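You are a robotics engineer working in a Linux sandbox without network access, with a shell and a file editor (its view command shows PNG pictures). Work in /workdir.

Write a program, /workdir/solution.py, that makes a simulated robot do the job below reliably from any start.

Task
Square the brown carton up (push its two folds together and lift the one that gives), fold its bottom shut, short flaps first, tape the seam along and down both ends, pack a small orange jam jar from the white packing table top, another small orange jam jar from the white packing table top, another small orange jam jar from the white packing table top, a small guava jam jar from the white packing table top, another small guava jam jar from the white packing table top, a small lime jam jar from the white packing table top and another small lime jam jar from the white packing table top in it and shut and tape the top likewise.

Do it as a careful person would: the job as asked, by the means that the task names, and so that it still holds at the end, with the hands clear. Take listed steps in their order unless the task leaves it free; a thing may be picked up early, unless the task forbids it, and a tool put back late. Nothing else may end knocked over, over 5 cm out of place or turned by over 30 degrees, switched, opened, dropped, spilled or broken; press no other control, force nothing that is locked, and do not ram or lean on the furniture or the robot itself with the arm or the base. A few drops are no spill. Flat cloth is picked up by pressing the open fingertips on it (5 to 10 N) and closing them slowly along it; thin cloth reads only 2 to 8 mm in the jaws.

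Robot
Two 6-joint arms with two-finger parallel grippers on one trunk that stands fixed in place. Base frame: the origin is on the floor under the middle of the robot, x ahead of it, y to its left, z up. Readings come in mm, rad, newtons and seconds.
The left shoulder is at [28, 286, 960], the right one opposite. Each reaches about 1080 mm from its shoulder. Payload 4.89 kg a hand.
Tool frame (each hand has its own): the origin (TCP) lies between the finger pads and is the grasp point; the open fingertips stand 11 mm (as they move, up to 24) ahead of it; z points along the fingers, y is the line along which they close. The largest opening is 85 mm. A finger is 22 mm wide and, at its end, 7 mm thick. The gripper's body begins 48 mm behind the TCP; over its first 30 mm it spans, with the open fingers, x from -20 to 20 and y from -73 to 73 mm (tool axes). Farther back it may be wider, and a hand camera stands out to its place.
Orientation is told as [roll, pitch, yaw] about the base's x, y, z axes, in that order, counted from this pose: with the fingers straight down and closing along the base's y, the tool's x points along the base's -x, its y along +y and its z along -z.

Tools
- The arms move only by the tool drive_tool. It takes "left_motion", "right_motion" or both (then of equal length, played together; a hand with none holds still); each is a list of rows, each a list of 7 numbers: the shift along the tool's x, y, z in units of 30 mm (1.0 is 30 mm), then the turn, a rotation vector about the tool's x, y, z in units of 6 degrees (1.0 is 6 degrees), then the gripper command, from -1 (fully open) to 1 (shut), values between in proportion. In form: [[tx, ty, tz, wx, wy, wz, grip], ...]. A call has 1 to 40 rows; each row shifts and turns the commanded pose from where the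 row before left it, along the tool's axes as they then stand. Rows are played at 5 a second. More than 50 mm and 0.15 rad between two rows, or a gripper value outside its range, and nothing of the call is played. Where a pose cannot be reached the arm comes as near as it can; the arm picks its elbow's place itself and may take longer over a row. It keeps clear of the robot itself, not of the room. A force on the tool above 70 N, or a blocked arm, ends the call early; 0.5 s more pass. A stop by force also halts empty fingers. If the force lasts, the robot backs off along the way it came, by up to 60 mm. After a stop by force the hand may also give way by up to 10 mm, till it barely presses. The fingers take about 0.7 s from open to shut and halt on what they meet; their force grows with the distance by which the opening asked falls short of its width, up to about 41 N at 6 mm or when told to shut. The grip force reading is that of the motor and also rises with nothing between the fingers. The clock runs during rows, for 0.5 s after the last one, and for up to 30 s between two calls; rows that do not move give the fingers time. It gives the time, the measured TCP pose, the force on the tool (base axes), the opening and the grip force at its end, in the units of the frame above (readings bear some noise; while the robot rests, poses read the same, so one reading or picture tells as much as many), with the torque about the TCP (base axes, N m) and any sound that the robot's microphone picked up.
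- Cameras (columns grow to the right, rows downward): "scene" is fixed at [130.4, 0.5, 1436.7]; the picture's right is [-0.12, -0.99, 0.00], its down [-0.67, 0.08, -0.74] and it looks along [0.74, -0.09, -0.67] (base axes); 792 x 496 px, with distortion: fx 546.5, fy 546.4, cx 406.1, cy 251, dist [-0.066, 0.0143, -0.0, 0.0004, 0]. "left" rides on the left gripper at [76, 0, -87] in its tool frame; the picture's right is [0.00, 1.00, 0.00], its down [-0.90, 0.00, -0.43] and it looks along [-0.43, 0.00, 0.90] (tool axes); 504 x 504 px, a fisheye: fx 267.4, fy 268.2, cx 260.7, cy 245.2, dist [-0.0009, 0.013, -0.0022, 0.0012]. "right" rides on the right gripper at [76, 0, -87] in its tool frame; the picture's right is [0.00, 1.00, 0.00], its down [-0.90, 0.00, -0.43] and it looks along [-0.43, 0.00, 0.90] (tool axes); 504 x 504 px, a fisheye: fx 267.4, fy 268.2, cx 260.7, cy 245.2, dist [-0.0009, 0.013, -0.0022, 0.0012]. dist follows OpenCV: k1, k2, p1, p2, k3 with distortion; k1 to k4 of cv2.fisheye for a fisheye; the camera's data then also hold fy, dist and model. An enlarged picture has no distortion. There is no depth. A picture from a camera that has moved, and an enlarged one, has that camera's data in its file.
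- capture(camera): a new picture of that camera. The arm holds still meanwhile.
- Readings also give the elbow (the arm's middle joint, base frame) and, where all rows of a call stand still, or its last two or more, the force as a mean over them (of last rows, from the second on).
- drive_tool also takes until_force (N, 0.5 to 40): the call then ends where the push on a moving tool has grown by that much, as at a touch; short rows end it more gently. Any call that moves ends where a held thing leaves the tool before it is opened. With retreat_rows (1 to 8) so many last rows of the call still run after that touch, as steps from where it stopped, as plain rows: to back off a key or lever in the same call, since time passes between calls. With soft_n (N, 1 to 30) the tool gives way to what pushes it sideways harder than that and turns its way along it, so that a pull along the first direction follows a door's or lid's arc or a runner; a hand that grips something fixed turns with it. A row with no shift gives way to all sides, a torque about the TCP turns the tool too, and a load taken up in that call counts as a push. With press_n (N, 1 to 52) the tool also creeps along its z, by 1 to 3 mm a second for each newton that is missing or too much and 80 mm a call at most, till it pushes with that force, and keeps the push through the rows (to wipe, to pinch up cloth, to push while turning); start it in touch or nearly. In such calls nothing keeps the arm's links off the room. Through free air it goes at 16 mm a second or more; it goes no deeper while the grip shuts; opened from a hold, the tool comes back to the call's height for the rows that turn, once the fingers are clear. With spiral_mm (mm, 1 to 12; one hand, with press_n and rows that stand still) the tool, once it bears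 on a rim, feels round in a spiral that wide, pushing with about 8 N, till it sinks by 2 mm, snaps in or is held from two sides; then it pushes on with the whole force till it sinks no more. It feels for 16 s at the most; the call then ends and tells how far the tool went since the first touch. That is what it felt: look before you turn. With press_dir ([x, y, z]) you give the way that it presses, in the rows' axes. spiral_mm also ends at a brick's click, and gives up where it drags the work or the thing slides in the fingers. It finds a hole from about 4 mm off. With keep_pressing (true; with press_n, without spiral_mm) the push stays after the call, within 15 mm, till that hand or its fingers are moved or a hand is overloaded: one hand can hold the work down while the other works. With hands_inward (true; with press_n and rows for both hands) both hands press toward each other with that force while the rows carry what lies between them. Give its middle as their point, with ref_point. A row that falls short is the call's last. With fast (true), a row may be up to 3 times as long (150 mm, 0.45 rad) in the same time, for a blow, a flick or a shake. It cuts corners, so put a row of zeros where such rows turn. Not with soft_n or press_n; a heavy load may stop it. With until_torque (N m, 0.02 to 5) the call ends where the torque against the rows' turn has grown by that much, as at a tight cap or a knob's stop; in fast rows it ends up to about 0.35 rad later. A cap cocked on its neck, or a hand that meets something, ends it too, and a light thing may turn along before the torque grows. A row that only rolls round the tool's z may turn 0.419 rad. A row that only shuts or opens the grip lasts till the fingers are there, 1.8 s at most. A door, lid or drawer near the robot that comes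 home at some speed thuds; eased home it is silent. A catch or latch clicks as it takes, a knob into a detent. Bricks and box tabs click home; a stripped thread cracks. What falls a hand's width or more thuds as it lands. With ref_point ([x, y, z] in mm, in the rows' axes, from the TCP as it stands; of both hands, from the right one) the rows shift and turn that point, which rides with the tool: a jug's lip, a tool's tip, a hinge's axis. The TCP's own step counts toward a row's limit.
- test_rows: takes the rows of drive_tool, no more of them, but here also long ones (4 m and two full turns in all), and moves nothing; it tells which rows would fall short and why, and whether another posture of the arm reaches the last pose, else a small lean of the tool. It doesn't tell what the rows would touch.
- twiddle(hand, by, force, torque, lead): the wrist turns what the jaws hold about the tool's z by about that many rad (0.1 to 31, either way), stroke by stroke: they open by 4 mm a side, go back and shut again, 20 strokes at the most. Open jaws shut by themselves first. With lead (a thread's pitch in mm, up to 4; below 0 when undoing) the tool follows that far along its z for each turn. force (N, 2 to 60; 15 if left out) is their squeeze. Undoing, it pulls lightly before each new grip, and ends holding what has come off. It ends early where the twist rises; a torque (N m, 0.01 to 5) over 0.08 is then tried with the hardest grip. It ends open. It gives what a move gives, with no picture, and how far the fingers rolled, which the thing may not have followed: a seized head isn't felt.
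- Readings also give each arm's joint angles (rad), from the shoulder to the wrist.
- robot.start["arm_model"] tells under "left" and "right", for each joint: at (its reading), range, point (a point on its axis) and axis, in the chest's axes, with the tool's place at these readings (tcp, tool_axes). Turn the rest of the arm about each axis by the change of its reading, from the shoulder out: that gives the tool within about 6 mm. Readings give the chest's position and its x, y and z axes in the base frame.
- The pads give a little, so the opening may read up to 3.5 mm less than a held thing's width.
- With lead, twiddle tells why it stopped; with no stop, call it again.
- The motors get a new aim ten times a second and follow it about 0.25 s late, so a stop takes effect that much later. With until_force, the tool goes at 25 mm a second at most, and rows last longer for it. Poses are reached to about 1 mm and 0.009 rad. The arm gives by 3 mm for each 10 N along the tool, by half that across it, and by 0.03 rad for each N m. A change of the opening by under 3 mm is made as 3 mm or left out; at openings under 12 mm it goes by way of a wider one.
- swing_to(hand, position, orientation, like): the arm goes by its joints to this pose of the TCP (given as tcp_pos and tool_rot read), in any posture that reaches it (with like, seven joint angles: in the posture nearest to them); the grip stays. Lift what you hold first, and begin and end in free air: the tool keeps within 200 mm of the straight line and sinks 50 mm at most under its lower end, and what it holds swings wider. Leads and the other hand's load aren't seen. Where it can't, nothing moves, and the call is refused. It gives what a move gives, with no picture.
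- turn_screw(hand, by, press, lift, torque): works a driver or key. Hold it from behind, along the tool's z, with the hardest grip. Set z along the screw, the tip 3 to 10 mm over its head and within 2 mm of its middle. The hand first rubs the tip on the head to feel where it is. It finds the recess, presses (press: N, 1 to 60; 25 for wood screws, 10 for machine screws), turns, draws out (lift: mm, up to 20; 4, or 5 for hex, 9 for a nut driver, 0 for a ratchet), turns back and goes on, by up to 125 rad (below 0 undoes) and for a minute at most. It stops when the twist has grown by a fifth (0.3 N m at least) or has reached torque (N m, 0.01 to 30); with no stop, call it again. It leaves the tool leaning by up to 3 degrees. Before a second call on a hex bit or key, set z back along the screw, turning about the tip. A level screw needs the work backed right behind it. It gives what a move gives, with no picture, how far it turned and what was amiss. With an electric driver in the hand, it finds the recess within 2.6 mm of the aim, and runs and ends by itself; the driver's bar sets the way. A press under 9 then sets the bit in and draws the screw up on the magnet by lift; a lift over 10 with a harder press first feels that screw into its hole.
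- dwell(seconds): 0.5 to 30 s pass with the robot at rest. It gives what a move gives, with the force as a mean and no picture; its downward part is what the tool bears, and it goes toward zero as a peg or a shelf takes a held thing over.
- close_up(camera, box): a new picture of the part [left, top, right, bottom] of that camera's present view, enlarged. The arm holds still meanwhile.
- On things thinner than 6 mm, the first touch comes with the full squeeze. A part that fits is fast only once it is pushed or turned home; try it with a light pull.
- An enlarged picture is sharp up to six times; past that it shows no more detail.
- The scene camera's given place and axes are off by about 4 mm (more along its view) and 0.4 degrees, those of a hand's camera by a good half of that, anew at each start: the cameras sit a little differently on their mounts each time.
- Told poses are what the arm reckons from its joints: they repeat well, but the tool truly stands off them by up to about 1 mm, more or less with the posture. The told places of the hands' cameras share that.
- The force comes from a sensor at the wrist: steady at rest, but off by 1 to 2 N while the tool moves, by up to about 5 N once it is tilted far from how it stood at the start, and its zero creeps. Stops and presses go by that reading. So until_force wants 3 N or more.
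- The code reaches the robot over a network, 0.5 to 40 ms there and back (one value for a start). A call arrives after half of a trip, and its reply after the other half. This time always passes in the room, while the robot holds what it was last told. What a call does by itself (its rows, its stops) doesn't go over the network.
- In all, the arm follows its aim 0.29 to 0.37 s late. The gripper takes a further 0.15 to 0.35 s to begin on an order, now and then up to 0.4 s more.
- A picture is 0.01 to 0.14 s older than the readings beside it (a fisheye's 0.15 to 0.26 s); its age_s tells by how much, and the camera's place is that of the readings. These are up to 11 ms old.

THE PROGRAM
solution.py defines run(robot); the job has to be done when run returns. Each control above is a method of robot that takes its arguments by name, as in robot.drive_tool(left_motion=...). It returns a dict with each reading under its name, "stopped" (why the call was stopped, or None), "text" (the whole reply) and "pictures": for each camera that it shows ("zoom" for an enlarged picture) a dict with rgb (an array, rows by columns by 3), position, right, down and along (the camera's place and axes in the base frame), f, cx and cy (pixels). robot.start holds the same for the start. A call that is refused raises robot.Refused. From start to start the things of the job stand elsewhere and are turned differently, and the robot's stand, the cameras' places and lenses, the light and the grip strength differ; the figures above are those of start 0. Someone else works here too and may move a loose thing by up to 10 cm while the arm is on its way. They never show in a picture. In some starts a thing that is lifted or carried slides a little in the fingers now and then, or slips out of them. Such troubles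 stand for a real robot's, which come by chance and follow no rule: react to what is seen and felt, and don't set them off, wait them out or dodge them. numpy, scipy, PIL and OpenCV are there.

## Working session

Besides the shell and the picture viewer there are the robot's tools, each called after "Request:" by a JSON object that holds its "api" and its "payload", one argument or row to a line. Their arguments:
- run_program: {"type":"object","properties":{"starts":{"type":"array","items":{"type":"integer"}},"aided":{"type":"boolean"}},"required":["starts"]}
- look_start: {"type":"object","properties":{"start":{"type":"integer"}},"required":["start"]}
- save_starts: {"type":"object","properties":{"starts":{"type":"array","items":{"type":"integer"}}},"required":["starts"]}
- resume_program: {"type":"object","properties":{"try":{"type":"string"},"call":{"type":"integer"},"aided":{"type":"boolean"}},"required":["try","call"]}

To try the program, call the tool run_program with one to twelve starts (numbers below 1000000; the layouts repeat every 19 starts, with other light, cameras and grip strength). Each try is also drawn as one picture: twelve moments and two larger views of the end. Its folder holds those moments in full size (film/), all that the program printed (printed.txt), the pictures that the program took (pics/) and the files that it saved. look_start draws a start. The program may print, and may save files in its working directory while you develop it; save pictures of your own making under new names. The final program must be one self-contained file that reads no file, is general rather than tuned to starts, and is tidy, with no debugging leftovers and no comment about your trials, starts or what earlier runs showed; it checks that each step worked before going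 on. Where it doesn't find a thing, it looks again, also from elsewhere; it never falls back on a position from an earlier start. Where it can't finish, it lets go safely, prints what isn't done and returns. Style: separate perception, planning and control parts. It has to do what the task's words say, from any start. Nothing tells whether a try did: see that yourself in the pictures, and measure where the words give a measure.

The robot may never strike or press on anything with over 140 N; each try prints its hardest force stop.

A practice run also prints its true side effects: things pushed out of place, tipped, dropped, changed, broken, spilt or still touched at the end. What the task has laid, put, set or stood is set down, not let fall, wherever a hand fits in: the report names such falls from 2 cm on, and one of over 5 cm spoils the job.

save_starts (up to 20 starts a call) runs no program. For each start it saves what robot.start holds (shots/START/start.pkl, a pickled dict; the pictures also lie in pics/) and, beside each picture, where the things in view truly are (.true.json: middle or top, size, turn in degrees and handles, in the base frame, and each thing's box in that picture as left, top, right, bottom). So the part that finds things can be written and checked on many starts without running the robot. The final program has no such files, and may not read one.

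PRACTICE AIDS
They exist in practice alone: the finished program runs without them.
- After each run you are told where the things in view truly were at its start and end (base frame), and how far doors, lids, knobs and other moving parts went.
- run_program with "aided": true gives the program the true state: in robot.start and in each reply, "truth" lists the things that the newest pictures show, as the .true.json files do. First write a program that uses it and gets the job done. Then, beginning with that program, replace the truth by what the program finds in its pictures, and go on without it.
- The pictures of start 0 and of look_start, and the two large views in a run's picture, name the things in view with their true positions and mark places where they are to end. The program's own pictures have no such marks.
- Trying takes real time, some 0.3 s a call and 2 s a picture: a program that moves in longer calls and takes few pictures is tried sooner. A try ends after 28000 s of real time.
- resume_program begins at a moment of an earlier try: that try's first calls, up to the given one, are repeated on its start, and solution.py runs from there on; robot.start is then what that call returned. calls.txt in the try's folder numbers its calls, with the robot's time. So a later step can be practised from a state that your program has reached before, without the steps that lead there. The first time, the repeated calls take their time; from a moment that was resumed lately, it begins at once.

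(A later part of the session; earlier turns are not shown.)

```bash
cd /workdir && ls runs/070_start104/pics | grep png | tail -26 | tr '\n' ' '; cat dev/t_m.py; sed -n 436,456p runs/070_start104/calls.txt; ls runs/070_start104; sed -n 1,12p runs/070_start104/calls.txt
```

```text
471_left.png 474_left.png 482_left.png 484_left.png 486_left.png 489_left.png 492_left.png 493_right.png 495_left.png 497_left.png 499_left.png 501_left.png 502_right.png 504_left.png 506_left.png 508_left.png 510_left.png 511_right.png 513_left.png 515_left.png 517_left.png 519_left.png 520_right.png 522_left.png 524_left.png 526_left.png # t_m.py cols width file.. -> view/m.png
import sys,cv2,numpy as np,os
cols,w=int(sys.argv[1]),int(sys.argv[2]); ims=[]
for f in sys.argv[3:]:
    f,_,crop=f.partition('@'); im=cv2.imread(f)
    if crop: x0,y0,x1,y1=map(int,crop.split(',')); im=im[y0:y1,x0:x1]
    s=w/max(im.shape[:2]); im=cv2.resize(im,None,fx=s,fy=s,interpolation=cv2.INTER_CUBIC if s>1 else cv2.INTER_AREA); c=np.zeros((w,w,3),np.uint8); c[:im.shape[0],:im.shape[1]]=im[:w,:w]
    cv2.putText(c,f.split('/')[-3][-7:]+' '+os.path.basename(f)[:-4] if f.count('/')>1 else f,(3,14),0,0.45,(0,255,255),1); ims.append(c)
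ims+=[0*ims[0]]*(-len(ims)%cols)
cv2.imwrite('/workdir/view/m.png',np.vstack([np.hstack(ims[i:i+cols]) for i in range(0,len(ims),cols)]))
436 793.6 s drive_tool
437 794.7 s drive_tool
438 797.4 s drive_tool
439 799.1 s drive_tool
440 801.5 s drive_tool
441 802.5 s drive_tool
442 804.9 s drive_tool
443 804.9 s capture
444 806.3 s drive_tool
445 806.4 s capture
446 808.8 s drive_tool
447 808.8 s capture
448 810.9 s drive_tool
449 810.9 s capture
450 815.1 s drive_tool
451 817.7 s drive_tool
452 817.7 s capture
453 817.8 s capture
454 820.6 s drive_tool
455 820.6 s capture
456 822.2 s drive_tool
calls.txt
film
film.png
pics
printed.txt
solution.py
1 0.1 s capture
2 0.2 s capture
3 0.3 s capture
4 1.8 s drive_tool
5 4.0 s drive_tool
6 4.0 s capture
7 4.1 s capture
8 21.5 s drive_tool
9 21.6 s capture
10 21.6 s capture
11 33.1 s drive_tool
12 33.1 s capture
```

```bash
cd /workdir && P=runs/070_start104/pics; rm -f view/m.png; python dev/t_m.py 4 370 $P/471_left.png $P/474_left.png $P/482_left.png $P/484_left.png $P/486_left.png $P/489_left.png $P/492_left.png $P/495_left.png; sed -n 2424,2506p solution.py
```

```text
                (self.turn_over if pitch else self.stand)()
        elif off > 22 and min(carton.upper[2:]) > -20 and self.layout.carrying(back)[1] > self.mover.LEAST:
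            self.carry(back, carton.but(place=self.site))

    def carry(self, carry, after):
        """Lift the carton with both hands, and see that it then stands about as after does."""
        carton, midway = self.scene.carton, blend(carry.start, carry.goal, 0.5)
        plan = self.approach(lambda c: self.layout.carrying(Carry(c.place, carry.goal, carry.pitches))[:1], 'carry the carton')
        self.outcomes = [carton, after, after.but(place=midway), carton.but(place=midway)]
        self.hands.play(plan)
        self.observe(after)

    # Folding and taping

    def close(self):
        """Fold the upper flaps and tape them; a strip that does not look or sound whole gets another over it."""
        self.tidy()
        self.restore()
        holder = self.fold()
        top, pressing = self.scene.carton.top, self.hands.aim('right')
        self.take_gun(busy=True)
        if not np.allclose(self.hands.aim('right'), pressing):
            self.hands.move({'right': pressing}, speed=20)
        heard = self.lay_tape(top, holder)
        self.hands.play(holder, 'leave')
        self.return_gun()
        seen = self.look_at_tape()
        if not (seen and heard or seen and self.strips > 1 or heard and self.strips > 2):
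            raise Trouble('the tape does not run from end to end')

    def look_at_tape(self):
        """Tells whether it shows along the seam and on both ends."""
        views = self.observe()
        self.expect(SPRUNG)
        top = self.scene.carton.top
        ends = {h: apply(top, vec(side * OUTSIDE[0], 0, -20)) for h, side in zip(HANDS, (1, -1))}
        return shows_tape(views + self.look(ends, sources={h: 2 * end - top[:3, 3] for h, end in ends.items()}), top)

    def expect(self, upper):
        """Note how the upper flaps would come to rest if the hands left them now, unless tape holds them."""
        self.outcomes = [self.scene.carton.but(upper=angles) for angles in [SHUT] * bool(self.strips) + [upper]]

    def fold(self):
        """Fold the upper flaps, the short ones first; the right hand stays on the long ones. Returns its plan."""
        hands, mover, scene = self.hands, self.mover, self.scene
        opened = max(0.0, -min(scene.carton.upper)) if scene.carton.lower == SHUT else 0.0
        short, (right, left) = None, scene.carton.upper[2:]
        if left < 30:
            short = self.approach(lambda carton: short_flap_plans(carton.top, opened), 'fold the short flaps')
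            self.expect((60, 60, right, left))
            hands.play(short, 'lower', 'fold', 'bridge', 'leave')
            self.observe(scene.carton.but(upper=(97, 97, right, left)), loose=(3, 1, 1, 4, 4), free=['left'])
        press = mover.begin(left_flap_plans(scene.carton.top, opened), 'fold the left flap', bool(short))
        self.outcomes += [scene.carton.but(upper=(*SPRUNG[:2], right, angle)) for angle in (25, 45)]
        hands.play(press, 'lower', 'fold')
        self.feel_flap('left', -10)
        hands.play(press, 'press')
        self.feel_flap('left', 4)
        self.expect((*SPRUNG[:2], right, SPRUNG[3]))
        if short:
            hands.play(short, 'release')
        self.observe(scene.carton.but(upper=(90, 90, right, 88)), loose=(1, 1, 1, 4, 2), free=['right'])
        holder = mover.begin(right_flap_plans(scene.carton.top, opened), 'fold the right flap', True)
        self.expect(SPRUNG)
        hands.play(holder, 'lower', 'fold', 'hold')
        hands.play(press, 'leave')
        self.feel_flap('right', 3)
        self.observe(scene.carton.but(upper=SHUT, corner=89), loose=(2, 1, 1, 1, 1), free=['left'])
        return holder

    def feel_flap(self, hand, least):
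        """A shut flap pushes the hand up with some newtons: with more it is jammed, with less it has been missed."""
        if not least < self.hands.force(hand)[2] < 28:
            raise Trouble('a long flap does not feel shut')

    def find_gun(self):
        """Look for the gun: round where it was last known, then round where it lay at first."""
        scene = self.scene
        last = shift(*self.hands.lost.pop('left')[:2]) if 'left' in self.hands.lost else scene.gun
        for guess in filter(lambda g: g is not None, (last, self.gun_home, shift(150, 200), shift(330, 200))):
            if scene.see_gun(self.look({'left': guess[:3, 3]}), guess, (160, 160, 180)):
                return
        raise Trouble('the gun is not found')
```

View /workdir/view/m.png

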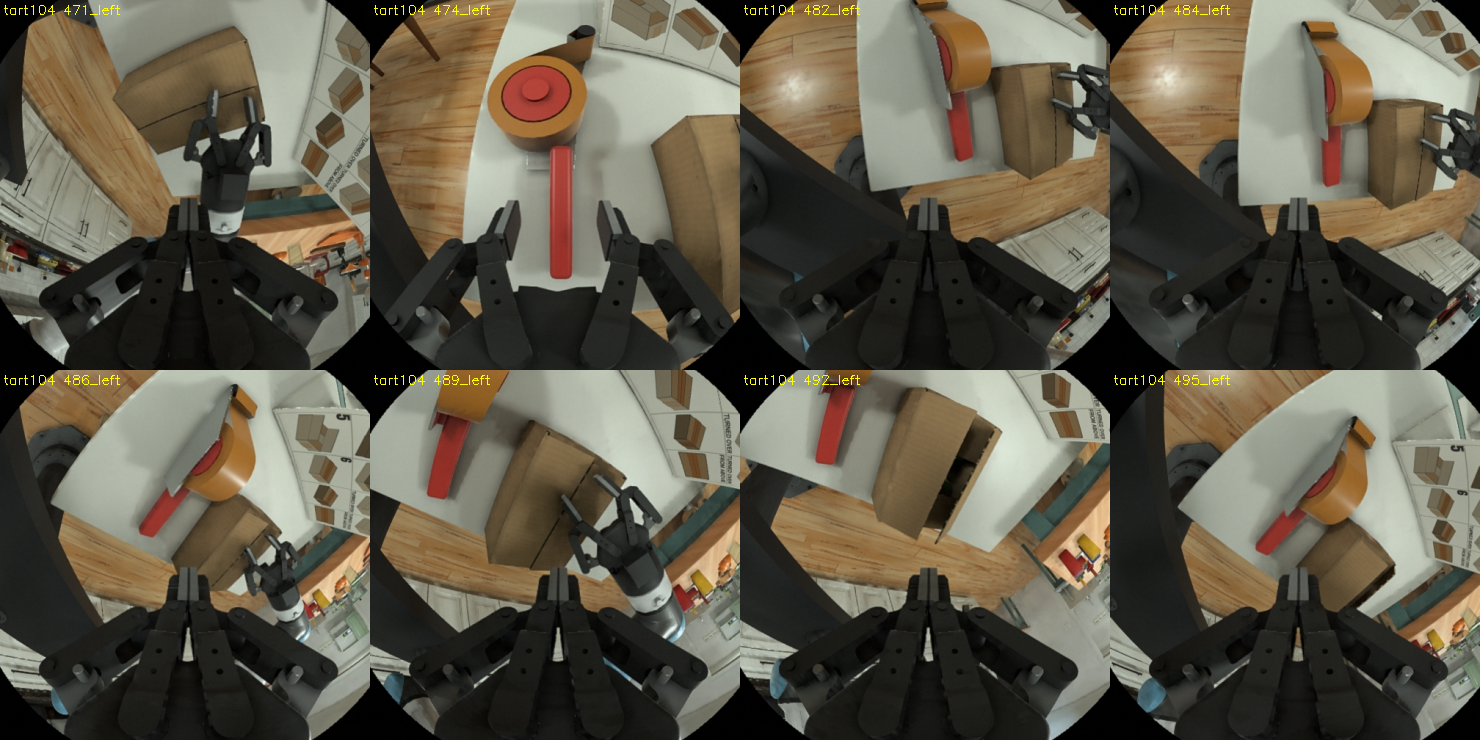

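```bash
cd /workdir; grep -n "GUN\|HUB" solution.py | head -50; sed -n 436,528p solution.py; sed -n 786,866p solution.py
```

```text
458:GUN_GRIP = pose((-45, -17.8, 33), ry(-35) @ DOWN @ rz(180))       # aslant, so that more of the pads lies on the handle
459:GUN_ROLLER, ROLLER_RADIUS = vec(141.5, -50.4, 29), 12.0
460:GUN_HUB = vec(36.3, 9.4, 50.7)        # the middle of the roll's face
461:GUN_PARTS = [((-140, -18, 29), (-30, -18, 29), 18), ((36, 11, 29), (36, 11, 29), 55), ((90, -30, 29), (135, -45, 29), 26)]
480:GUN_OUTLINE = np.vstack([[GUN_HUB + 52 * rz(angle)[0] for angle in range(0, 360, 20)],
816:    return top @ pose(vec(x, 0, z) - R @ GUN_ROLLER, R) @ grip
835:    plan = Plan({'left': 22}, ('carton', 'hand'), {'left': carried(grip, GUN_PARTS)})
852:    at = gun @ GUN_GRIP
861:        tips = pose(GUN_HUB + 4 * abs(sin(lean)) * UP, rz(spin) @ ry(lean)) @ pose((-7 * np.sign(lean), 0, tip_length(30)), DOWN)
1081:        pick, tape = gun_plan(gun), tape_plan(carton.top, GUN_GRIP)
1197:            return self.room.clearance(np.vstack([apply(blend(gun, goal, s), GUN_OUTLINE) for s in (0.15, 0.3, 0.5, 0.75, 1)]), 'gun') + 17
1199:        hub = apply(gun, GUN_HUB)
1202:                           [lambda goal: apply(goal, GUN_HUB)[:2].min() - 50, free, lambda goal: self.room.margin(gun_plan(goal)),
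1633:GUN_ROLL = np.concatenate([circle(GUN_HUB + 1.8 * UP, 52.5, 48), circle(GUN_HUB, 36.7, 48), circle(GUN_HUB + 5.1 * UP, 13.8, 16)])
1634:GUN_HANDLE = shift(-87.5, -17.8, 29), (65.0, 10.3, 15.0)
1638:    pieces = np.concatenate([GUN_ROLL, apply(GUN_HANDLE[0], box_edges(GUN_HANDLE[1], 5))])
1641:        return np.r_[np.ones(len(GUN_ROLL), bool), on_outline([GUN_HANDLE], pieces[len(GUN_ROLL):], apply(inv(placed(x)), eye))]
1648:    probes = [(circle(GUN_HUB, 26, 12)[:, 0], {RED: 1, WHITE: -1, BROWN: -1}),
1649:              (circle(GUN_HUB, 45, 12)[:, 0], {ORANGE: 0.5, BROWN: 0.3, WHITE: -1, RED: -1}),
1675:    return find_in_hand(view, tool, grip, (GUN_ROLL, (4, 1.5, 1.5, 1, 5, 1)), starts)
2527:        if not hands.play(plan, 'reach') and hands.take('left', (19, 26), carried(GUN_GRIP, GUN_PARTS)):
2528:            self.gun_home, self.grip = scene.gun if self.gun_home is None else self.gun_home, GUN_GRIP
2553:            self.grip, self.hands.held['left'] = grip, carried(grip, GUN_PARTS)
        last = next((i for i in range(len(knots) - 1, 1, -1) if self.advance(knots[0], knots[i]) is knots[i]), 1)
        return knots[:1] + self.shortened(knots[last:])


# ----------------------------------------------------------------------------
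# The shapes of the things
# ----------------------------------------------------------------------------

LONG, WIDE, CARD = 210.0, 140.0, 3.5
FLAP_END = 114.0                      # from the middle of the walls to the edge of a straight flap
HINGE = 39.0                          # from the middle of the walls to a short flap's hinge
LID = HINGE + 5.75                    # from the middle of the walls to the outside of the shut long flaps
FLAPS = {'near': (0, 106.75, 0, 72.0), 'far': (180, 106.75, 0, 72.0),       # heading, distance, height, length
         'right': (90, 71.75, 4, 71.0), 'left': (-90, 71.75, 4, 71.0)}
JAR_RADIUS, JAR_HEIGHT = 21.5, 52.0
JAR_LYING = pose((-JAR_HEIGHT / 2, 0, JAR_RADIUS), ry(90))
JAR_ORDER = ['orange'] * 3 + ['guava'] * 2 + ['lime'] * 2
JAR_SLOTS = [(76, 0, 90), (-76, 0, 90), (44, 40, 0), (-44, 40, 0), (0, 0, 0),     # x, y, the jaws' closing line
             (44, -40, 0), (-44, -40, 0)]
TABLE_SIZE, TABLE_BOARD = (760.0, 600.0), 22.0
LEAFLET_SLOPE = unit((0, 136, 264))

GUN_GRIP = pose((-45, -17.8, 33), ry(-35) @ DOWN @ rz(180))       # aslant, so that more of the pads lies on the handle
GUN_ROLLER, ROLLER_RADIUS = vec(141.5, -50.4, 29), 12.0
GUN_HUB = vec(36.3, 9.4, 50.7)        # the middle of the roll's face
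GUN_PARTS = [((-140, -18, 29), (-30, -18, 29), 18), ((36, 11, 29), (36, 11, 29), 55), ((90, -30, 29), (135, -45, 29), 26)]


def hinge(top, flap):
    """A flap's hinge frame (x inward, z up); top lies between the upper short hinges, x along the seam."""
    angle, distance, height, _ = FLAPS[flap]
    return top @ pose((0, 0, height), rz(angle)) @ shift(-distance)


def outline(low, high):
    """Points along the twelve edges of a box."""
    grid = np.array(list(itertools.product(*[np.linspace(a, b, int((b - a) / 22) + 2) for a, b in zip(low, high)])))
    return grid[(np.isclose(grid, low) | np.isclose(grid, high)).sum(1) >= 2]


OUTSIDE = vec(LONG / 2 + CARD, WIDE / 2 + CARD)
FLAT_OUTLINE = outline((-LONG / 2, -FLAP_END, 0), (LONG / 2 + WIDE, FLAP_END, 12))
TUBE_OUTLINE = outline((-OUTSIDE[0] - 6, -FLAP_END, -OUTSIDE[1]), (OUTSIDE[0] + 6, FLAP_END, OUTSIDE[1]))
BOX_OUTLINE = outline((*-OUTSIDE, -FLAP_END), (*OUTSIDE, LID))
GUN_OUTLINE = np.vstack([[GUN_HUB + 52 * rz(angle)[0] for angle in range(0, 360, 20)],
                         outline((-152, -28, 14), (-30, -8, 44)), outline((95, -62, 5), (153, -25, 52))])


def unknown_solids():
    """All that may stand on or beside a table, before anything has been found."""
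    return [Solid(np.eye(4), (200, -2000, -700), (2000, 2000, 275))]


def table_solids():
    return [Solid(np.eye(4), (-20, -10, -80), (TABLE_SIZE[0] + 20, TABLE_SIZE[1], 0))]


def surroundings():
    """Space past the table's back and its far corner, where furniture may stand."""
    return [Solid(np.eye(4), (TABLE_SIZE[0] + 15, 110, -700), (2000, 2000, 170)),
            Solid(np.eye(4), (TABLE_SIZE[0] + 55, 150, -700), (2000, 2000, 255)),
            Solid(np.eye(4), (-1000, TABLE_SIZE[1] - 20, -700), (2000, 2000, 275))]


def leaflet_solids(foot):
    """The standing leaflet; foot lies in the middle of its front edge."""
    return [Solid(foot, (-216, -5, 0), (216, 200, 268), [(np.cross((1, 0, 0), LEAFLET_SLOPE), vec(0, -5, 0))])]


def gun_solids(gun):
    return [Solid(gun, (-155, -30, 0), (-15, -5, 48)), Solid(gun, (-16, -42, 0), (90, 64, 58)),
            Solid(gun, (90, -64, 0), (155, -10, 58))]


def jar_solids(places):
    corners = [rz(angle)[0] for angle in range(45, 360, 90)]
    return [Solid(shift(*p[:2]), (-JAR_RADIUS, -JAR_RADIUS, 0), (JAR_RADIUS, JAR_RADIUS, JAR_HEIGHT),
                  [(n, JAR_RADIUS * n) for n in corners]) for p in places]


def lying_jar_solids(foot):
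    return [Solid(foot, (-JAR_RADIUS, -JAR_RADIUS, 0), (JAR_RADIUS, JAR_RADIUS, JAR_HEIGHT))]


def carried(frame, parts):
    """Capsules given in a thing's frame, as seen from the tool that holds it at frame."""
    return [(apply(inv(frame), a), apply(inv(frame), b), r) for a, b, r in parts]


SHUT, STRAIGHT = (90.0,) * 4, (0.0,) * 4
SPRUNG = (87.0, 87.0, 50.0, 50.0)     # about how folded flaps come to rest without tape


        plan.add('hold', together([across(7, 0, -12, x=25, lean=min(45, aside)), across(7, 0), across(-5, -5)]),
                 speed=40, spin=20, rest=2)
        plan.add('aside', across(6, 6), speed=40).add('aside', together([across(10, 10, away=65), edge(12, 8)]), speed=100)
        plan.add('aside', together([edge(4), edge(-5)]), speed=30, rest=1)
        yield plan.add('leave', {'right': [edge(12)['right'], edge(20)['right'] @ shift(z=-70)]}, speed=80)


def seam_point(s):
    """The roller's middle and the carton's normal, s mm along the seam from the near wall's upper edge."""
    edge, rim = vec(-LONG / 2 - CARD, -CARD / 2), vec(-LONG / 2, LID - HINGE)
    marks = np.cumsum([ROLLER_RADIUS * np.radians(25), np.linalg.norm(rim - edge), ROLLER_RADIUS * np.radians(65)])
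    angle = np.interp(s, [0, *marks], [0, 25, 25, 90])
    normal = vec(-cos(angle), sin(angle))
    point = edge + (rim - edge) * np.interp(s, marks[:2], [0, 1]) + (max(s - marks[2], 0), min(s, 0))
    return point + ROLLER_RADIUS * normal, normal


SEAM_TOP = 27.1                       # where the flat part of the seam begins


def roller_give(tilt, normal):
    """How far the roller yields for each newton that pushes it along normal; most of it is a turn of the wrist."""
    soft, normal = vec(cos(tilt + 10), sin(tilt + 10)), vec(*normal)
    return 0.3 * normal + 1.6 * soft * (soft @ normal)


def gun_pose(top, grip, centre, tilt, normal=(0, 0), push=0.0):
    """Tool pose that pushes the roller at centre (x, z) against normal; the gun's nose leads by tilt."""
    x, z = vec(*centre) - push * roller_give(tilt, normal)
    R = ry(-tilt) @ np.c_[[0, 0, -1], [-1, 0, 0], [0, 1, 0]]
    return top @ pose(vec(x, 0, z) - R @ GUN_ROLLER, R) @ grip


ROLLER_PUSHES = {'on': (0, (-1, 0), 5.0), 'top': (-33, (0, 1), 7.0), 'round': (-48, (1, 0), 5.5)}   # tilt, normal, newtons
CUT_TILTS = (-44, -40, -36, -32)


def tape_plan(top, grip):
    """The left hand rolls the tape up the near wall, along the seam and down the far wall, and cuts it."""
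    first, flat, last = (push for _, _, push in ROLLER_PUSHES.values())

    def along(s, push=None):
        centre, normal = seam_point(s)
        push = np.interp(s, [10, 28], [first, flat]) if push is None else push
        return gun_pose(top, grip, centre, np.interp(s, [-25, 10, 40, 150, 240], [0, -25, -35, -35, -42]), normal, push)

    def wall(z, push=last, tilt=-48):
        return gun_pose(top, grip, (LONG / 2 + CARD + ROLLER_RADIUS, z), tilt, (1, 0), push)

    plan = Plan({'left': 22}, ('carton', 'hand'), {'left': carried(grip, GUN_PARTS)})
    plan.add('start', {'left': pose(top[:3, :3] @ (40, 45, 80)) @ along(-33, -6)})
    plan.add('back', {'left': pose(top[:3, :3] @ (0, 0, 52)) @ along(-33, -6)}, speed=100, rest=2)
    plan.add('near', {'left': along(-33, -6)}, rest=2).add('on', {'left': along(-33)}, speed=20, rest=2)
    plan.add('up', {'left': [along(s) for s in (-26, -20, -14, -8, *np.arange(-4, 29, 2.5))]}, speed=35, spin=15)
    plan.add('top', {'left': along(34)}, speed=20, spin=15, rest=2).add('join', {'left': along(48)}, speed=20, rest=1)
    plan.add('along', {'left': [along(s) for s in np.linspace(60, SEAM_TOP + LONG, 8)]}, speed=40, spin=15, rest=1)
    plan.add('over', {'left': [gun_pose(top, grip, c, -42) for c in ((123, 24), (132, 12))] + [wall(-8, -5, -44)]}, speed=40, rest=2)
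    plan.add('round', {'left': wall(-8)}, speed=20, rest=2).add('down', {'left': wall(-52)}, speed=22, rest=1)
    for tilt in CUT_TILTS:
        plan.add(f'cut {tilt}', {'left': wall(-52, tilt=tilt)}, speed=40, spin=15, rest=1)
    away = pose(top[:3, :3] @ (22, 0, 0)) @ wall(-52, tilt=-38)
    return plan.add('leave', {'left': away}, speed=30).add('leave', {'left': shift(z=90) @ away}, speed=100)


def gun_plan(gun):
    """Straight down onto the gun's handle, and up with it."""
    at = gun @ GUN_GRIP
    plan = Plan({'left': 55}, ('gun',)).add('start', {'left': at @ shift(z=-90)})
    plan.add('reach', {'left': at @ shift(z=-50)}).add('reach', {'left': at}, until_force=8)
    return plan.add('lift', {'left': shift(z=110) @ at}, speed=100)


def drag_plans(gun, goal):
    """The left hand pinches the hub of the roll and drags the gun along the table."""
    for lean, spin in itertools.product((0, 12, -12, 24, -24), range(0, 360, 30)):
        tips = pose(GUN_HUB + 4 * abs(sin(lean)) * UP, rz(spin) @ ry(lean)) @ pose((-7 * np.sign(lean), 0, tip_length(30)), DOWN)
        plan = Plan({'left': 44}, ('gun',)).add('start', {'left': gun @ tips @ shift(z=-80)})
        plan.add('reach', {'left': gun @ tips @ shift(z=-15)}, guard=8).add('reach', {'left': gun @ tips}, speed=15)
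        plan.add('drag', {'left': [blend(gun, goal, s) @ tips for s in np.linspace(0.2, 1, 5)]}, speed=50, spin=20)
        yield plan.add('leave', {'left': goal @ tips @ shift(z=-80)})
```

```bash
cd /workdir && sed -n 1246,1520p solution.py
```

```text
                break
        return best


# ----------------------------------------------------------------------------
# Perception: pictures, and fitting a model's edges to them
# ----------------------------------------------------------------------------

HIDDEN, WHITE, BROWN, ORANGE, RED, GREEN, PLAIN = range(7)


def tints(rgb):
    """Red over green and green over blue, as logarithms: they hardly change with the brightness."""
    return -np.diff(np.log(rgb + 4.0), axis=-1)


def white_tint(picture):
    """The tint that white things have in this camera."""
    rgb = cv2.blur(picture['rgb'], (3, 3))[::3, ::3].reshape(-1, 3)
    rgb = rgb[rgb.max(1) < 250]
    bright = tints(rgb[rgb.min(1) > np.percentile(rgb.min(1), 70)])
    white = np.median(bright[np.argsort(np.linalg.norm(bright, axis=1))[:len(bright) // 20]], 0)
    for _ in range(4):
        white = np.median(bright[np.linalg.norm(bright - white, axis=1) < 0.07], 0)
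    return white


class View:
    """One picture and its camera; points are given in the work frame."""

    def __init__(self, camera, picture, frame, white):
        axes = np.c_[picture['right'], picture['down'], picture['along']]
        self.camera, self.pose = camera, inv(frame) @ pose(picture['position'], axes)
        self.focal, self.centre = vec(picture['f'], picture.get('fy', picture['f'])), vec(picture['cx'], picture['cy'])
        self.fisheye, self.dist = picture.get('model') == 'fisheye', picture.get('dist', np.zeros(5))
        self.rgb = cv2.GaussianBlur(picture['rgb'].astype(np.float32), (0, 0), 0.7)
        self.white, tint = white, tints(self.rgb) - white
        depth, hue = np.linalg.norm(tint, axis=-1), np.degrees(np.arctan2(tint[..., 1], tint[..., 0]))
        self.kinds = np.select([self.rgb.max(-1) < 35,
                                (depth < 0.12) & (self.rgb.min(-1) > 65),
                                (depth > 0.3) & (hue > 110) & (hue < 175),
                                (depth > 0.35) & (hue > -20) & (hue < 19),
                                (tint[..., 0] > 0.33) & (hue > 19) & (hue < 75),
                                (depth > 0.14) & (hue > 25) & (hue < 80)], [PLAIN, WHITE, GREEN, RED, ORANGE, BROWN], PLAIN)
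        if self.fisheye:
            rows, columns = np.indices(self.kinds.shape)
            self.kinds[np.hypot(columns - self.centre[0], rows - self.centre[1]) > 1.08 * self.focal[0]] = HIDDEN

    @property
    def place(self):
        return self.pose[:3, 3]

    def changed(self, frame=np.eye(4), mount=np.eye(4)):
        """This picture with points given in another frame, or with a camera that sits off its told place by mount."""
        view = copy.copy(self)
        view.pose = inv(frame) @ self.pose @ mount
        return view

    def project(self, points):
        p, k = apply(inv(self.pose), points), self.dist
        radius = np.hypot(p[..., 0], p[..., 1]) + 1e-9
        angle = np.arctan2(radius, p[..., 2])
        if self.fisheye:
            bent = angle * np.polyval([k[3], k[2], k[1], k[0], 1], angle ** 2)
        else:
            bent = np.tan(np.minimum(angle, 1.0))
            bent = bent * np.polyval([k[4], k[1], k[0], 1], bent ** 2)
        return self.centre + self.focal * p[..., :2] * (bent / radius)[..., None]

    def close_to(self, points):
        """Whether these points are near enough to show small things well."""
        return np.linalg.norm(points - self.place, axis=-1) < 2.2 * self.focal[0]

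    def rays(self, pixels):
        flat = (np.asarray(pixels, float) - self.centre) / self.focal
        bent = np.linalg.norm(flat, axis=-1, keepdims=True) + 1e-9
        angles = np.linspace(0, 1.5 if self.fisheye else 1.0, 600)
        table = self.project(apply(self.pose, np.c_[np.sin(angles), 0 * angles, np.cos(angles)]))
        angle = np.interp(bent, (table[:, 0] - self.centre[0]) / self.focal[0], angles)
        return np.concatenate([flat / bent * np.sin(angle), np.cos(angle)], -1) @ self.pose[:3, :3].T

    def kind(self, pixels):
        """The kind of colour at these pixels."""
        column, row = np.moveaxis(np.rint(pixels).astype(int), -1, 0)
        inside = (column >= 0) & (row >= 0) & (column < self.kinds.shape[1]) & (row < self.kinds.shape[0])
        return np.where(inside, self.kinds[row * inside, column * inside], HIDDEN)

    def colours(self, pixels):
        flat = np.float32(pixels).reshape(len(pixels), -1, 2)
        return cv2.remap(self.rgb, flat, None, cv2.INTER_LINEAR).reshape(*pixels.shape[:-1], 3)

    def tints_at(self, pixels):
        """The tints at those of the pixels that are in view."""
        return tints(self.colours(pixels))[self.kind(pixels) != HIDDEN] - self.white

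    def without(self, capsules=(), boxes=(), level=0.0):
        """This picture less the parts in which these capsules and boxes hide the plane at this level."""
        rays = self.rays(np.stack(np.indices(self.kinds.shape)[::-1], -1)[2::4, 2::4])
        ends = self.place + rays * (level - self.place[2]) / np.minimum(rays[..., 2:], -0.05)
        met = covered(boxes, self.place, ends, 1.0)
        for (a, b), radius in capsules:
            met |= segment_gap(self.place, ends, a, b) < radius
        view = copy.copy(self)
        view.kinds = np.where(cv2.resize(np.uint8(met), self.kinds.shape[::-1], interpolation=cv2.INTER_NEAREST), HIDDEN, self.kinds)
        return view


def grid(*axes):
    return np.array(list(itertools.product(*[np.atleast_1d(a) for a in axes])), float)


def placed(x):
    return pose((x[0], x[1], 0), rz(x[2]))


def numbers(place):
    return vec(place[0, 3], place[1, 3], heading(place))


def colour_score(views, probes, places):
    """How well the colours suit a thing at each place (x, y, angle); a probe is points and a mark for each kind."""
    c, s, total = cos(places[:, 2:]), sin(places[:, 2:]), 0
    for points, marks in probes:
        x, y, z = points.T
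        moved = np.stack([places[:, :1] + c * x - s * y, places[:, 1:2] + s * x + c * y, z + 0 * c], -1)
        table = np.array([marks.get(kind, 0.0) for kind in range(PLAIN + 1)])
        kinds = np.array([view.kind(view.project(moved)) for view in views])
        total = total + (table[kinds].sum(0) / np.maximum((kinds != HIDDEN).sum(0), 1)).mean(1)
    return total


def search(score, centre, spread, count):
    """The place round centre with the highest score: a random search that closes in on its best finds."""
    chance, spread = np.random.default_rng(0), vec(*spread)
    places = centre + spread * chance.uniform(-1, 1, (count, 3))
    for scale in (0.15, 0.08, 0.04, 0.02, 0):
        off = (np.abs(places - centre) / spread).max(1)
        best = places[np.argsort(0.02 * off + (off > 1.2) - score(places))[:40]]
        places = np.vstack([best, np.repeat(best, 15, 0) + scale * spread * chance.normal(size=(600, 3))])
    return best[0]


def search_place(views, probes, centre, spread, count=2500):
    return search(functools.partial(colour_score, views, probes), centre, spread, count)


def line(a, b, step=10.0, margin=4.0):
    """A straight edge as short pieces, each a pair of points."""
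    a, b = np.asarray(a, float), np.asarray(b, float)
    length = np.linalg.norm(b - a)
    at = np.linspace(margin, length - margin, max(2, int(round(length / step))))[:, None, None] + [[-0.5], [0.5]]
    return a + at * (b - a) / length


def circle(centre, radius, count=36):
    angles = np.linspace(0, 360, count, endpoint=False)[:, None] + [-1, 1]
    return vec(*centre) + radius * np.stack([cos(angles), sin(angles), 0 * angles], -1)


def box_edges(half, step=16.0):
    """The edges of a box round the origin, but for very short ones."""
    corners = grid(*[(-h, h) for h in half])
    return np.concatenate([line(a, b, step) for a, b in itertools.combinations(corners, 2)
                           if (a != b).sum() == 1 and np.linalg.norm(a - b) > step])


def covered(boxes, eye, points, length=np.inf):
    """Whether the rays from eye through these points meet a box (a frame and half sizes) within length times that way."""
    met = np.zeros(points.shape[:-1], bool)
    for frame, half in boxes:
        start = apply(inv(frame), eye)
        way = apply(inv(frame), points) - start + 1e-9
        low, high = (-np.array(half) - start) / way, (np.array(half) - start) / way
        met |= np.minimum(low, high).max(-1).clip(0) < np.maximum(low, high).min(-1).clip(None, length)
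    return met


def on_outline(boxes, pieces, eye):
    """Which pieces of the boxes' edges lie on their common outline, seen from eye."""
    middle = pieces.mean(1)
    aside = unit(np.cross(middle - eye, pieces[:, 1] - pieces[:, 0]) + 1e-9)
    far, near, next_, beyond = covered(boxes, eye, middle + vec(-6, -0.7, 0.7, 6)[:, None, None] * aside)
    return (near & ~next_ & ~beyond) | (next_ & ~near & ~far)


def find_edges(view, pieces, reach):
    """The strongest colour step across each piece, within reach pixels: its place, normal and strength."""
    ends = view.project(pieces)
    middle, along = ends.mean(1), unit(ends[:, 1] - ends[:, 0] + 1e-9)
    normal = along[:, ::-1] * (1, -1)
    offsets = np.arange(-reach - 1, reach + 1.01, 0.5)
    across = middle[:, None] + offsets[:, None] * normal[:, None]
    colours = view.colours(across[:, :, None] + np.arange(-2, 3)[:, None] * along[:, None, None]).mean(2)
    step = (colours[:, 4:] - colours[:, :-4]) / (colours.mean(1, keepdims=True) + 12)
    grey = step.mean(-1)
    strength = np.hypot(grey, 2 * np.linalg.norm(step - grey[..., None], axis=-1))
    peaks = np.where((strength[:, 1:-1] >= strength[:, 2:]) & (strength[:, 1:-1] >= strength[:, :-2]), strength[:, 1:-1], 0)
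    best = 1 + np.argmax(np.sqrt(peaks) * np.exp(-0.5 * (offsets[3:-3] / reach) ** 2), 1)
    low, peak, high = (strength[np.arange(len(best)), best + k] for k in (-1, 0, 1))
    found = offsets[best + 2] + np.clip(0.25 * (low - high) / np.minimum(low - 2 * peak + high, -1e-6), -0.25, 0.25)
    in_view = (view.kind(across[:, ::2]) != HIDDEN).all(1)
    return middle + found[:, None] * normal, normal, np.where(in_view, peak * peaks.any(1), -1)


@dataclasses.dataclass
class Shape:
    """Edges that depend on some numbers x, which lie within about spread of start.

    pieces(x) gives the edges; shown(x, eye) tells which of their pieces show from there."""

    start: np.ndarray
    spread: np.ndarray
    pieces: object
    shown: object = lambda x, eye: True


def nudge(x):
    """A small motion, from three lengths and three angles."""
    return pose(x[:3], Rotation.from_rotvec(np.radians(x[3:])).as_matrix())


def fit_edges(views, shape, reaches, moved=lambda view, x: view):
    """Fit a shape's numbers so that its edges lie on those of the pictures; moved lets them shift the cameras too.

    Returns the numbers and, for each picture and piece, 1 if it was found, 0 if not and nan if it is not in view."""
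    start, spread = np.array(shape.start, float), np.array(shape.spread, float)
    x = start.copy()
    for reach in reaches:
        pieces = shape.pieces(x)
        pixels, normal, strength = map(np.array, zip(*[find_edges(moved(view, x), pieces, reach) for view in views]))
        shown = np.array([shape.shown(x, view.place) & (s >= 0) for view, s in zip(views, strength)])
        weight = shown * np.clip((strength - 0.03) / 0.1, 0, 1)

        def misses(x):
            middles = shape.pieces(x).mean(1)
            return (([moved(view, x).project(middles) for view in views] - pixels) * normal).sum(-1)

        miss = misses(x)
        slope = np.stack([(misses(x + 0.01 * d) - miss).ravel() * 100 for d in np.diag(spread)], 1)
        for scale in (reach / 2, reach / 4, reach / 6):
            w = (weight / (1 + (miss / max(scale, 0.6)) ** 2) ** 2).ravel()
            x -= spread * np.linalg.solve(slope.T * w @ slope + np.eye(len(x)), slope.T * w @ miss.ravel() + (x - start) / spread)
            miss = misses(x)
    return x, np.where(shown, (np.abs(miss) < 1.5) & (weight > 0.1), np.nan)


def fit_mounts(views, shapes):
    """How each camera sits off its told place, so that all pictures agree on where these shapes are."""
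    cameras, cuts = sorted({view.camera for view in views}), np.cumsum([len(shape.start) for shape in shapes])

    def parts(x):
        return zip(shapes, np.split(x, cuts))

    def mount(camera, x):
        return nudge(x[cuts[-1]:].reshape(-1, 6)[cameras.index(camera)])

    whole = Shape(np.concatenate([shape.start for shape in shapes] + [np.zeros(6 * len(cameras))]),
                  np.concatenate([shape.spread for shape in shapes] + [(2, 2, 4, 0.25, 0.25, 0.25)] * len(cameras)),
                  lambda x: np.concatenate([shape.pieces(part) for shape, part in parts(x)]),
                  lambda x, eye: np.concatenate([shape.shown(part, eye) for shape, part in parts(x)]))
    x, _ = fit_edges(views, whole, (8, 5, 3, 2), lambda view, x: view.changed(mount=mount(view.camera, x)))
    return {camera: mount(camera, x) for camera in cameras}


def share(found, least=10):
    """The share of the pieces in view that were found; 0 if there are too few to tell."""
    return float(np.nansum(found) / max(np.isfinite(found).sum(), 2 * least))


# ----------------------------------------------------------------------------
# Perception: finding each thing
# ----------------------------------------------------------------------------

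SURE, CERTAIN = 0.5, 0.72             # the share of a thing's edges that has to show, and that leaves no doubt
```

```bash
cd /workdir && sed -n 1630,1682p solution.py; sed -n 1194,1207p solution.py; sed -n 1842,1927p solution.py; sed -n 1965,2124p solution.py
```

```text
    return best


GUN_ROLL = np.concatenate([circle(GUN_HUB + 1.8 * UP, 52.5, 48), circle(GUN_HUB, 36.7, 48), circle(GUN_HUB + 5.1 * UP, 13.8, 16)])
GUN_HANDLE = shift(-87.5, -17.8, 29), (65.0, 10.3, 15.0)


def gun_shape(gun):
    pieces = np.concatenate([GUN_ROLL, apply(GUN_HANDLE[0], box_edges(GUN_HANDLE[1], 5))])

    def shown(x, eye):
        return np.r_[np.ones(len(GUN_ROLL), bool), on_outline([GUN_HANDLE], pieces[len(GUN_ROLL):], apply(inv(placed(x)), eye))]

    return Shape(numbers(gun), vec(8, 8, 4), lambda x: apply(placed(x), pieces), shown)


def find_gun(views, guess, reach):
    """The gun as it lies on the table, from its red hub, its roll and its handle."""
    probes = [(circle(GUN_HUB, 26, 12)[:, 0], {RED: 1, WHITE: -1, BROWN: -1}),
              (circle(GUN_HUB, 45, 12)[:, 0], {ORANGE: 0.5, BROWN: 0.3, WHITE: -1, RED: -1}),
              (grid(np.linspace(-145, -30, 8), (-23, -13), 40), {RED: 1, WHITE: -0.5, BROWN: -0.5})]
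    x, found = fit_edges(views, gun_shape(placed(search_place(views, probes, numbers(guess), reach, 5000))), (10, 5, 2.5))
    return placed(x), share(found, 25)


def find_in_hand(view, tool, grip, shape, starts, stiff=0.0):
    """The grip on a thing that may have slipped, from its shape before the hand's camera; and how sure that is.

    Each degree by which it would have turned takes stiff off the certainty."""
    def slipped(x):
        return shift(*grip[:3, 3]) @ nudge(x) @ shift(*-grip[:3, 3])

    pieces, spread = shape
    best = grip, 0.0
    for start in starts:
        x, found = fit_edges([view], Shape(start, spread, lambda x: apply(tool @ inv(grip) @ slipped(x), pieces)), (10, 5, 3, 1.5))
        sure = share(found, len(pieces) / 4.5) - stiff * np.linalg.norm(x[3:])
        best = max(best, (inv(slipped(x)) @ grip, sure), key=lambda f: f[1])
        if best[1] > 0.85:
            break
    return best


def find_gun_in_hand(view, tool, grip):
    starts = [vec(slide, 0, 0, 0, droop, 0) for droop in (0, 4, 8, -4, 12, 17) for slide in (0, 7, -7)]
    return find_in_hand(view, tool, grip, (GUN_ROLL, (4, 1.5, 1.5, 1, 5, 1)), starts)


LID_HUES = {'guava': (-25, 21), 'orange': (21, 100), 'lime': (110, 175)}
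LID_RADIUS, LID_HEIGHT = 20.0, 14.5
JAM = 19.0, 3.0, 27.0                 # its radius, and from where to where it fills the jar


    def gun_spot(self, gun):
        """The nearest place to which the gun can be dragged so that the hand has room at its handle."""
        def free(goal):
            return self.room.clearance(np.vstack([apply(blend(gun, goal, s), GUN_OUTLINE) for s in (0.15, 0.3, 0.5, 0.75, 1)]), 'gun') + 17

        hub = apply(gun, GUN_HUB)
        goals = [pose(hub + (u, v, 0), rz(a)) @ shift(*-hub) @ gun for u, v, a in grid(*[range(-120, 121, 30)] * 2, range(-90, 91, 15))]
        goal, _ = roomiest(sorted(goals, key=lambda goal: apart(gun, goal)),
                           [lambda goal: apply(goal, GUN_HUB)[:2].min() - 50, free, lambda goal: self.room.margin(gun_plan(goal)),
                            lambda goal: self.room.best(drag_plans(gun, goal))[1]], 4.0)
        if goal is None:
            raise Trouble('there is no room to drag the gun')
        return goal

class Scene:
    """Takes pictures, keeps the things' places, and with them the room's obstacles."""

    def __init__(self, hands, room):
        self.hands, self.room = hands, room
        self.whites = {camera: white_tint(picture) for camera, picture in hands.robot.start['pictures'].items()}
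        self.mounts = dict.fromkeys(self.whites, np.eye(4))
        self.leaflet = self.gun = self.carton = self.lying = None          # lying is the foot of a jar that has tipped over
        self.jars = []

    def view(self, camera):
        """A camera's new picture, with the robot left out."""
        picture = self.hands.call('capture', camera=camera)['pictures'][camera]
        view = View(camera, picture, self.hands.frame, self.whites[camera]).changed(mount=self.mounts[camera])
        view = view.without(boxes=[(self.room.chest @ BEAM_AT, BEAM_HALF + 3)])
        for h, arm in self.room.arms.items():
            ends, radii = arm.capsules(arm.joints([self.hands.pose(h)])[0], self.hands.gap(h))
            parts = [9, 12, 13] if h == camera else slice(None)
            view = view.without(zip(ends[0, parts], radii[parts] + (4 if h == camera else 8)))
        return view

    def reframe(self, frame, views=()):
        """Make frame, given in the present work frame, the work frame."""
        self.hands.frame = self.hands.frame @ frame
        self.room.place_robot(self.hands.chest())
        for view in views:
            view.pose = inv(frame) @ view.pose

    def start_afresh(self):
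        """Know nothing: the work frame is the base's, at about the height of a table."""
        self.reframe(inv(self.hands.frame))
        self.reframe(shift(z=self.hands.chest()[2, 3] - 220))
        self.mounts = dict.fromkeys(self.whites, np.eye(4))
        self.room.solids = {'unknown': unknown_solids()}

    def update(self, **things):
        self.__dict__.update(things)
        self.room.solids = {'table': table_solids(), 'around': surroundings(), 'leaflet': leaflet_solids(self.leaflet),
                            'carton': self.carton.solids(), 'gun': [] if self.gun is None else gun_solids(self.gun),
                            'jars': jar_solids([place for _, place in self.jars]),
                            'lying': [] if self.lying is None else lying_jar_solids(self.lying)}

    def find_table(self, views):
        """Make the table's frame the work frame; tells whether it was found."""
        frame, sure = find_table(views)
        if sure >= SURE:
            self.reframe(frame, views)
        return sure >= SURE

    def survey(self, views, loose):
        """Find everything afresh, with the table's height known to about loose; returns what is still in doubt."""
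        frame, table = fit_table(views, loose)
        self.reframe(frame, views)
        leaflet, drawn = find_leaflet(views)
        close = [view for view in views if view.fisheye]
        carton, flat = find_carton(close, [Carton(pose((300, 180, 0)), None, 2)], (1.5, 1, 1, 1, 1), (170, 130, 45))
        gun, red = find_gun(close, pose((150, 200, 0), rz(90)), (150, 150, 90))
        self.update(leaflet=leaflet, carton=carton, gun=gun, jars=[])
        self.see_jars(close[-4:])
        doubts = [name for name, sure in dict(table=table, leaflet=drawn, carton=flat, gun=red).items() if sure < SURE]
        return doubts + ['jars'] * (len(self.jars) < len(JAR_ORDER))

    def calibrate(self, views, doubts):
        """Find how the cameras sit on their mounts, from the things that were found in these views beyond doubt."""
        shapes = dict(gun=gun_shape(self.gun), carton=carton_shape(self.carton, (1.5, 1, 1, 1, 1)))
        shapes = [table_shape(0, 0.01)] + [shape for name, shape in shapes.items() if name not in doubts]
        self.mounts = fit_mounts(views, shapes + [lid_shape(place) for _, place in self.jars])
        return [view.changed(mount=self.mounts[view.camera]) for view in views]

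    def see_carton(self, views, guesses, loose, least):
        """Find the carton, which should be about like one of the guesses; tells whether it was found at least so surely."""
        carton, sure = find_carton(views, guesses, loose)
        if sure >= least:
            self.update(carton=carton)
        return sure >= least

    def see_gun(self, views, guess, reach=(130, 130, 60)):
        gun, sure = find_gun(views, guess, reach)
        if sure >= SURE:
            self.update(gun=gun)
        return sure >= SURE

    def carton_stayed(self, views):
        carton, sure = fit_carton(views, self.carton, (1, 2, 2, 2, 2))
        return sure >= SURE and apart(carton.place, self.carton.place) < 10

class Stopped(Trouble):
    """A motion ended before its last row."""


class Dropped(Trouble):
    """A held thing has left the hand."""


class Hands:
    """Drives both arms; poses are given in the work frame."""

    RATE, LONGEST, WIDEST, MOST_ROWS = 5.0, 48.0, 0.145, 40

    def __init__(self, robot):
        self.robot, self.reply, self.frame = robot, robot.start, np.eye(4)
        self.command = {h: self.measured(h) for h in HANDS}
        self.opening = dict.fromkeys(HANDS, 85.0)
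        self.held, self.lost, self.heard = {}, {}, ''          # the shape of what a hand holds; where it lost a thing

    def measured(self, hand):
        turned = Rotation.from_euler('xyz', self.reply[hand + '_tool_rot']).as_matrix()
        return pose(self.reply[hand + '_tcp_pos'], turned @ DOWN)

    def pose(self, hand):
        return inv(self.frame) @ self.measured(hand)

    def aim(self, hand):
        return inv(self.frame) @ self.command[hand]

    def force(self, hand):
        return self.frame[:3, :3].T @ self.reply[hand + '_contact_force']

    def gap(self, hand):
        return self.reply[hand + '_finger_gap']

    def chest(self):
        return inv(self.frame) @ pose(self.reply['chest position'], np.transpose(self.reply['chest axes']))

    def call(self, control, **arguments):
        try:
            reply = getattr(self.robot, control)(**arguments)
        except self.robot.Refused as refusal:
            raise Stopped(f'a call was refused ({refusal})') from refusal
        if 'left_tcp_pos' in reply:
            self.reply = reply
        self.heard += ' '.join(line for line in reply['text'].splitlines() if line.startswith('heard'))
        return reply

    def settle(self, hands):
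        """In free air a hand stands where it was sent; if not, the account of its aim is set right."""
        for h in hands:
            if np.linalg.norm((self.measured(h) - self.command[h]) * (100, 100, 100, 1)) > 2.5:
                self.command[h] = self.measured(h)

    def grip(self, gaps, rows=1):
        self.opening.update(gaps)
        self.call('drive_tool', **{h + '_motion': [self.row(h, np.eye(4))] * rows for h in gaps})

    def take(self, hand, widths, parts=()):
        """Shut the fingers; tells whether they hold something between these widths."""
        self.grip({hand: 0}, 2)
        if widths[0] < self.gap(hand) < widths[1]:
            self.held[hand] = parts
        return hand in self.held

    def release(self, hand, gap):
        self.held.pop(hand, None)
        self.grip({hand: gap}, 2)

    def drop(self, hand):
        del self.held[hand]
        self.lost[hand] = self.pose(hand)[:3, 3]
        raise Dropped(f'the {hand} hand has lost what it held')

    def row(self, hand, step):
        grip = float(np.clip(1 - 2 * self.opening[hand] / 85, -1, 1))
        return [*map(float, step[:3, 3] / 30), *map(float, np.degrees(rotvec(step[:3, :3])) / 6), grip]

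    def length(self, a, b, speed, spin):
        """How many rows the step from pose a to pose b takes."""
        return max(np.linalg.norm(a[:3, 3] - b[:3, 3]) / min(speed / self.RATE, self.LONGEST),
                   np.linalg.norm(rotvec(a[:3, :3].T @ b[:3, :3])) / min(np.radians(spin) / self.RATE, self.WIDEST))

    def move(self, paths, speed=150.0, spin=40.0, rest=0, guard=None, **options):
        """Go through the waypoints, all hands in step; tells whether a touch that was asked for ended it.

        With guard, nothing is to be touched: a push of so many newtons stops the hands."""
        if guard and self.move(paths, speed, spin, rest, until_force=guard):
            raise Stopped('a hand has met something')
        if guard:
            return False
        paths = {h: np.reshape(p, (-1, 4, 4)) for h, p in paths.items()}
        rows = {h: [self.aim(h)] for h in paths}
        for i in range(max(map(len, paths.values()))):
            steps = {h: (rows[h][-1], p[min(i, len(p) - 1)]) for h, p in paths.items()}
            count = max(1, int(np.ceil(max(self.length(a, b, speed, spin) for a, b in steps.values()) - 1e-6)))
            for h, (a, b) in steps.items():
                rows[h] += [blend(a, b, (j + 1) / count) for j in range(count)]
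        return self.drive({h: r + [r[-1]] * rest for h, r in rows.items()}, **options)

    def follow(self, paths, speed=240.0, spin=42.0):
        """Run along finely sampled paths in as few rows as the pace allows."""
        count = len(next(iter(paths.values())))
        at = np.cumsum([0] + [1e-6 + max(self.length(p[i], p[i + 1], speed, spin) for p in paths.values())
                              for i in range(count - 1)])
        marks = np.interp(np.linspace(0, at[-1], int(at[-1] / 0.97) + 2)[1:], at, np.arange(count))
        index = np.minimum(marks.astype(int), count - 2)
        self.move({h: [blend(p[i], p[i + 1], m - i) for i, m in zip(index, marks)] for h, p in paths.items()}, speed, spin, 2)

    def drive(self, poses, **options):
        count = len(next(iter(poses.values()))) - 1
        for first in range(0, count, self.MOST_ROWS):
            last = min(first + self.MOST_ROWS, count)
            rows = {h + '_motion': [self.row(h, inv(p[i]) @ p[i + 1]) for i in range(first, last)] for h, p in poses.items()}
            reply = self.call('drive_tool', **rows, **options)
            stopped = reply['stopped'] or 'a pose was out of reach' * ('out of reach' in reply['text'])
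            touched = 'until_force' in options and 'as was asked' in stopped
            if stopped:
                self.command = {h: self.measured(h) for h in HANDS}
            for h, p in poses.items():
                if touched or not stopped:
                    self.command[h] = self.frame @ (self.nearest(p[first:last + 1], self.pose(h)) if touched else p[last])
            for h in self.held:
                if self.gap(h) < 1 or f'({h} hand): the held thing left' in stopped:
                    self.drop(h)
            if touched:
                return True
            if 'the held thing left' in stopped:
                done = first + int(re.search(r'row (\d+)', stopped)[1])
                return self.move({h: p[done:] for h, p in poses.items()}, 240, 42, **options)
            if stopped:
                raise Stopped(stopped)
        return False

    @staticmethod
    def nearest(poses, reached):
        """The pose on a path that lies nearest to the one reached."""
        line = [blend(a, b, s) for a, b in zip(poses, poses[1:]) for s in np.linspace(0, 1, 11)]
        return min(line, key=lambda M: np.linalg.norm((M - reached) * (60, 60, 60, 1)))

    def reaches(self, plan):
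        """Whether the robot itself finds the plan's poses in reach from here."""
        count = len(next(iter(plan.frames.values())))
        index = np.unique(np.linspace(0, count - 1, self.MOST_ROWS).round().astype(int))
        rows = {h + '_motion': [self.row(h, inv(a) @ b) for a, b in zip([self.aim(h), *p[index]], p[index])]
                for h, p in plan.frames.items()}
        return 'fall short' not in self.call('test_rows', **rows)['text']

    def play(self, plan, *names):
        """Play a plan's strokes of these names, or all after its start."""
        touched = False
        for name, paths, pace in plan.strokes[1:]:
            if name in names or not names:
                touched = self.move(paths, **pace)
        return touched


# ----------------------------------------------------------------------------
# Control: moving through free air
# ----------------------------------------------------------------------------
```

```bash
cd /workdir && cat go build; cat dev/ed.py; cat dev/final.py; ls dev; cat dev/stub_lie.py
```

```text
#!/bin/bash
# [F=faults] go until [rundir call]  -> writes the dev stub
if [ -n "$2" ]; then R=",resume=('$2',$3)"; fi
cat > /workdir/solution.py <<P
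import sys; sys.path.insert(0,'/workdir/dev')
from final import *
def run(robot): DevJob(robot$R,faults='$F').go($1)
P
#!/bin/bash
# writes the self-contained solution.py from src/
cd /workdir
{ cat src/head.txt; cat src/p*.py; } > solution.py
python -c "import solution" && wc -l solution.py
def sub(f,a,b,n=1):
    f='/workdir/'+f; s=open(f).read(); assert s.count(a)>=1,(f,a); open(f,'w').write(s.replace(a,b) if n==0 else s.replace(a,b,n))
def between(f,a,z,b):
    """replace from a up to (not including) z"""
    f='/workdir/'+f; s=open(f).read(); i=s.index(a); j=s.index(z,i+1) if z else len(s); open(f,'w').write(s[:i]+b+s[j:])
import glob
for _f in sorted(glob.glob('/workdir/src/p*.py'))+['/workdir/dev/devkit.py']: exec(compile(open(_f).read(),_f,'exec'))
__pycache__
chk.py
devkit.py
dry.py
ed.py
final.py
kin.py
layouts.py
lib.py
ov.py
rect.py
replay.py
steps.py
stub_lie.py
t_aside.py
t_b18.py
t_b18b.py
t_c.py
t_cal.py
t_cart.py
t_col.py
t_end.py
t_far.py
t_feas.py
t_feas2.py
t_front.py
t_front2.py
t_grip.py
t_hand.py
t_hold.py
t_jar.py
t_jars.py
t_jars2.py
t_jh.py
t_jstat.py
t_jsum.py
t_k.py
t_kinds.py
t_l.py
t_l2.py
t_l3.py
t_lay.py
t_leaf.py
t_lean.py
t_lean2.py
t_lean3.py
t_ly2.py
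t_ly3.py
t_m.py
t_map.py
t_model.py
t_mount.py
t_packed.py
t_pick.py
t_pk.py
t_prof.py
t_refind.py
t_scan.py
t_self.py
t_selfwhy.py
t_show.py
t_sq.py
t_start.py
t_survey.py
t_tab.py
t_tab2.py
t_tab3.py
t_table.py
t_tape.py
t_tape2.py
t_tol.py
t_tol2.py
t_tol3.py
t_turns.py
t_v.py
tablefit.py
tf.pkl
unused.py
import sys; sys.path.insert(0,'/workdir/dev')
import final
from final import *
HEM=False
def run(robot):
    if HEM: final.endwise_pick_plans=lambda foot: []
    J=DevJob(robot,resume=('067_start88',259)); g=J.hands; g.n=268; g.command={h:g.measured(h) for h in HANDS}; g.opening['right']=0
    g.lost['right']=g.pose('right')[:3,3]; J.kind='guava'; J.scene.forget(vec(580,227,0)); J.let_go(); J.go(UNTIL)
UNTIL=10
```

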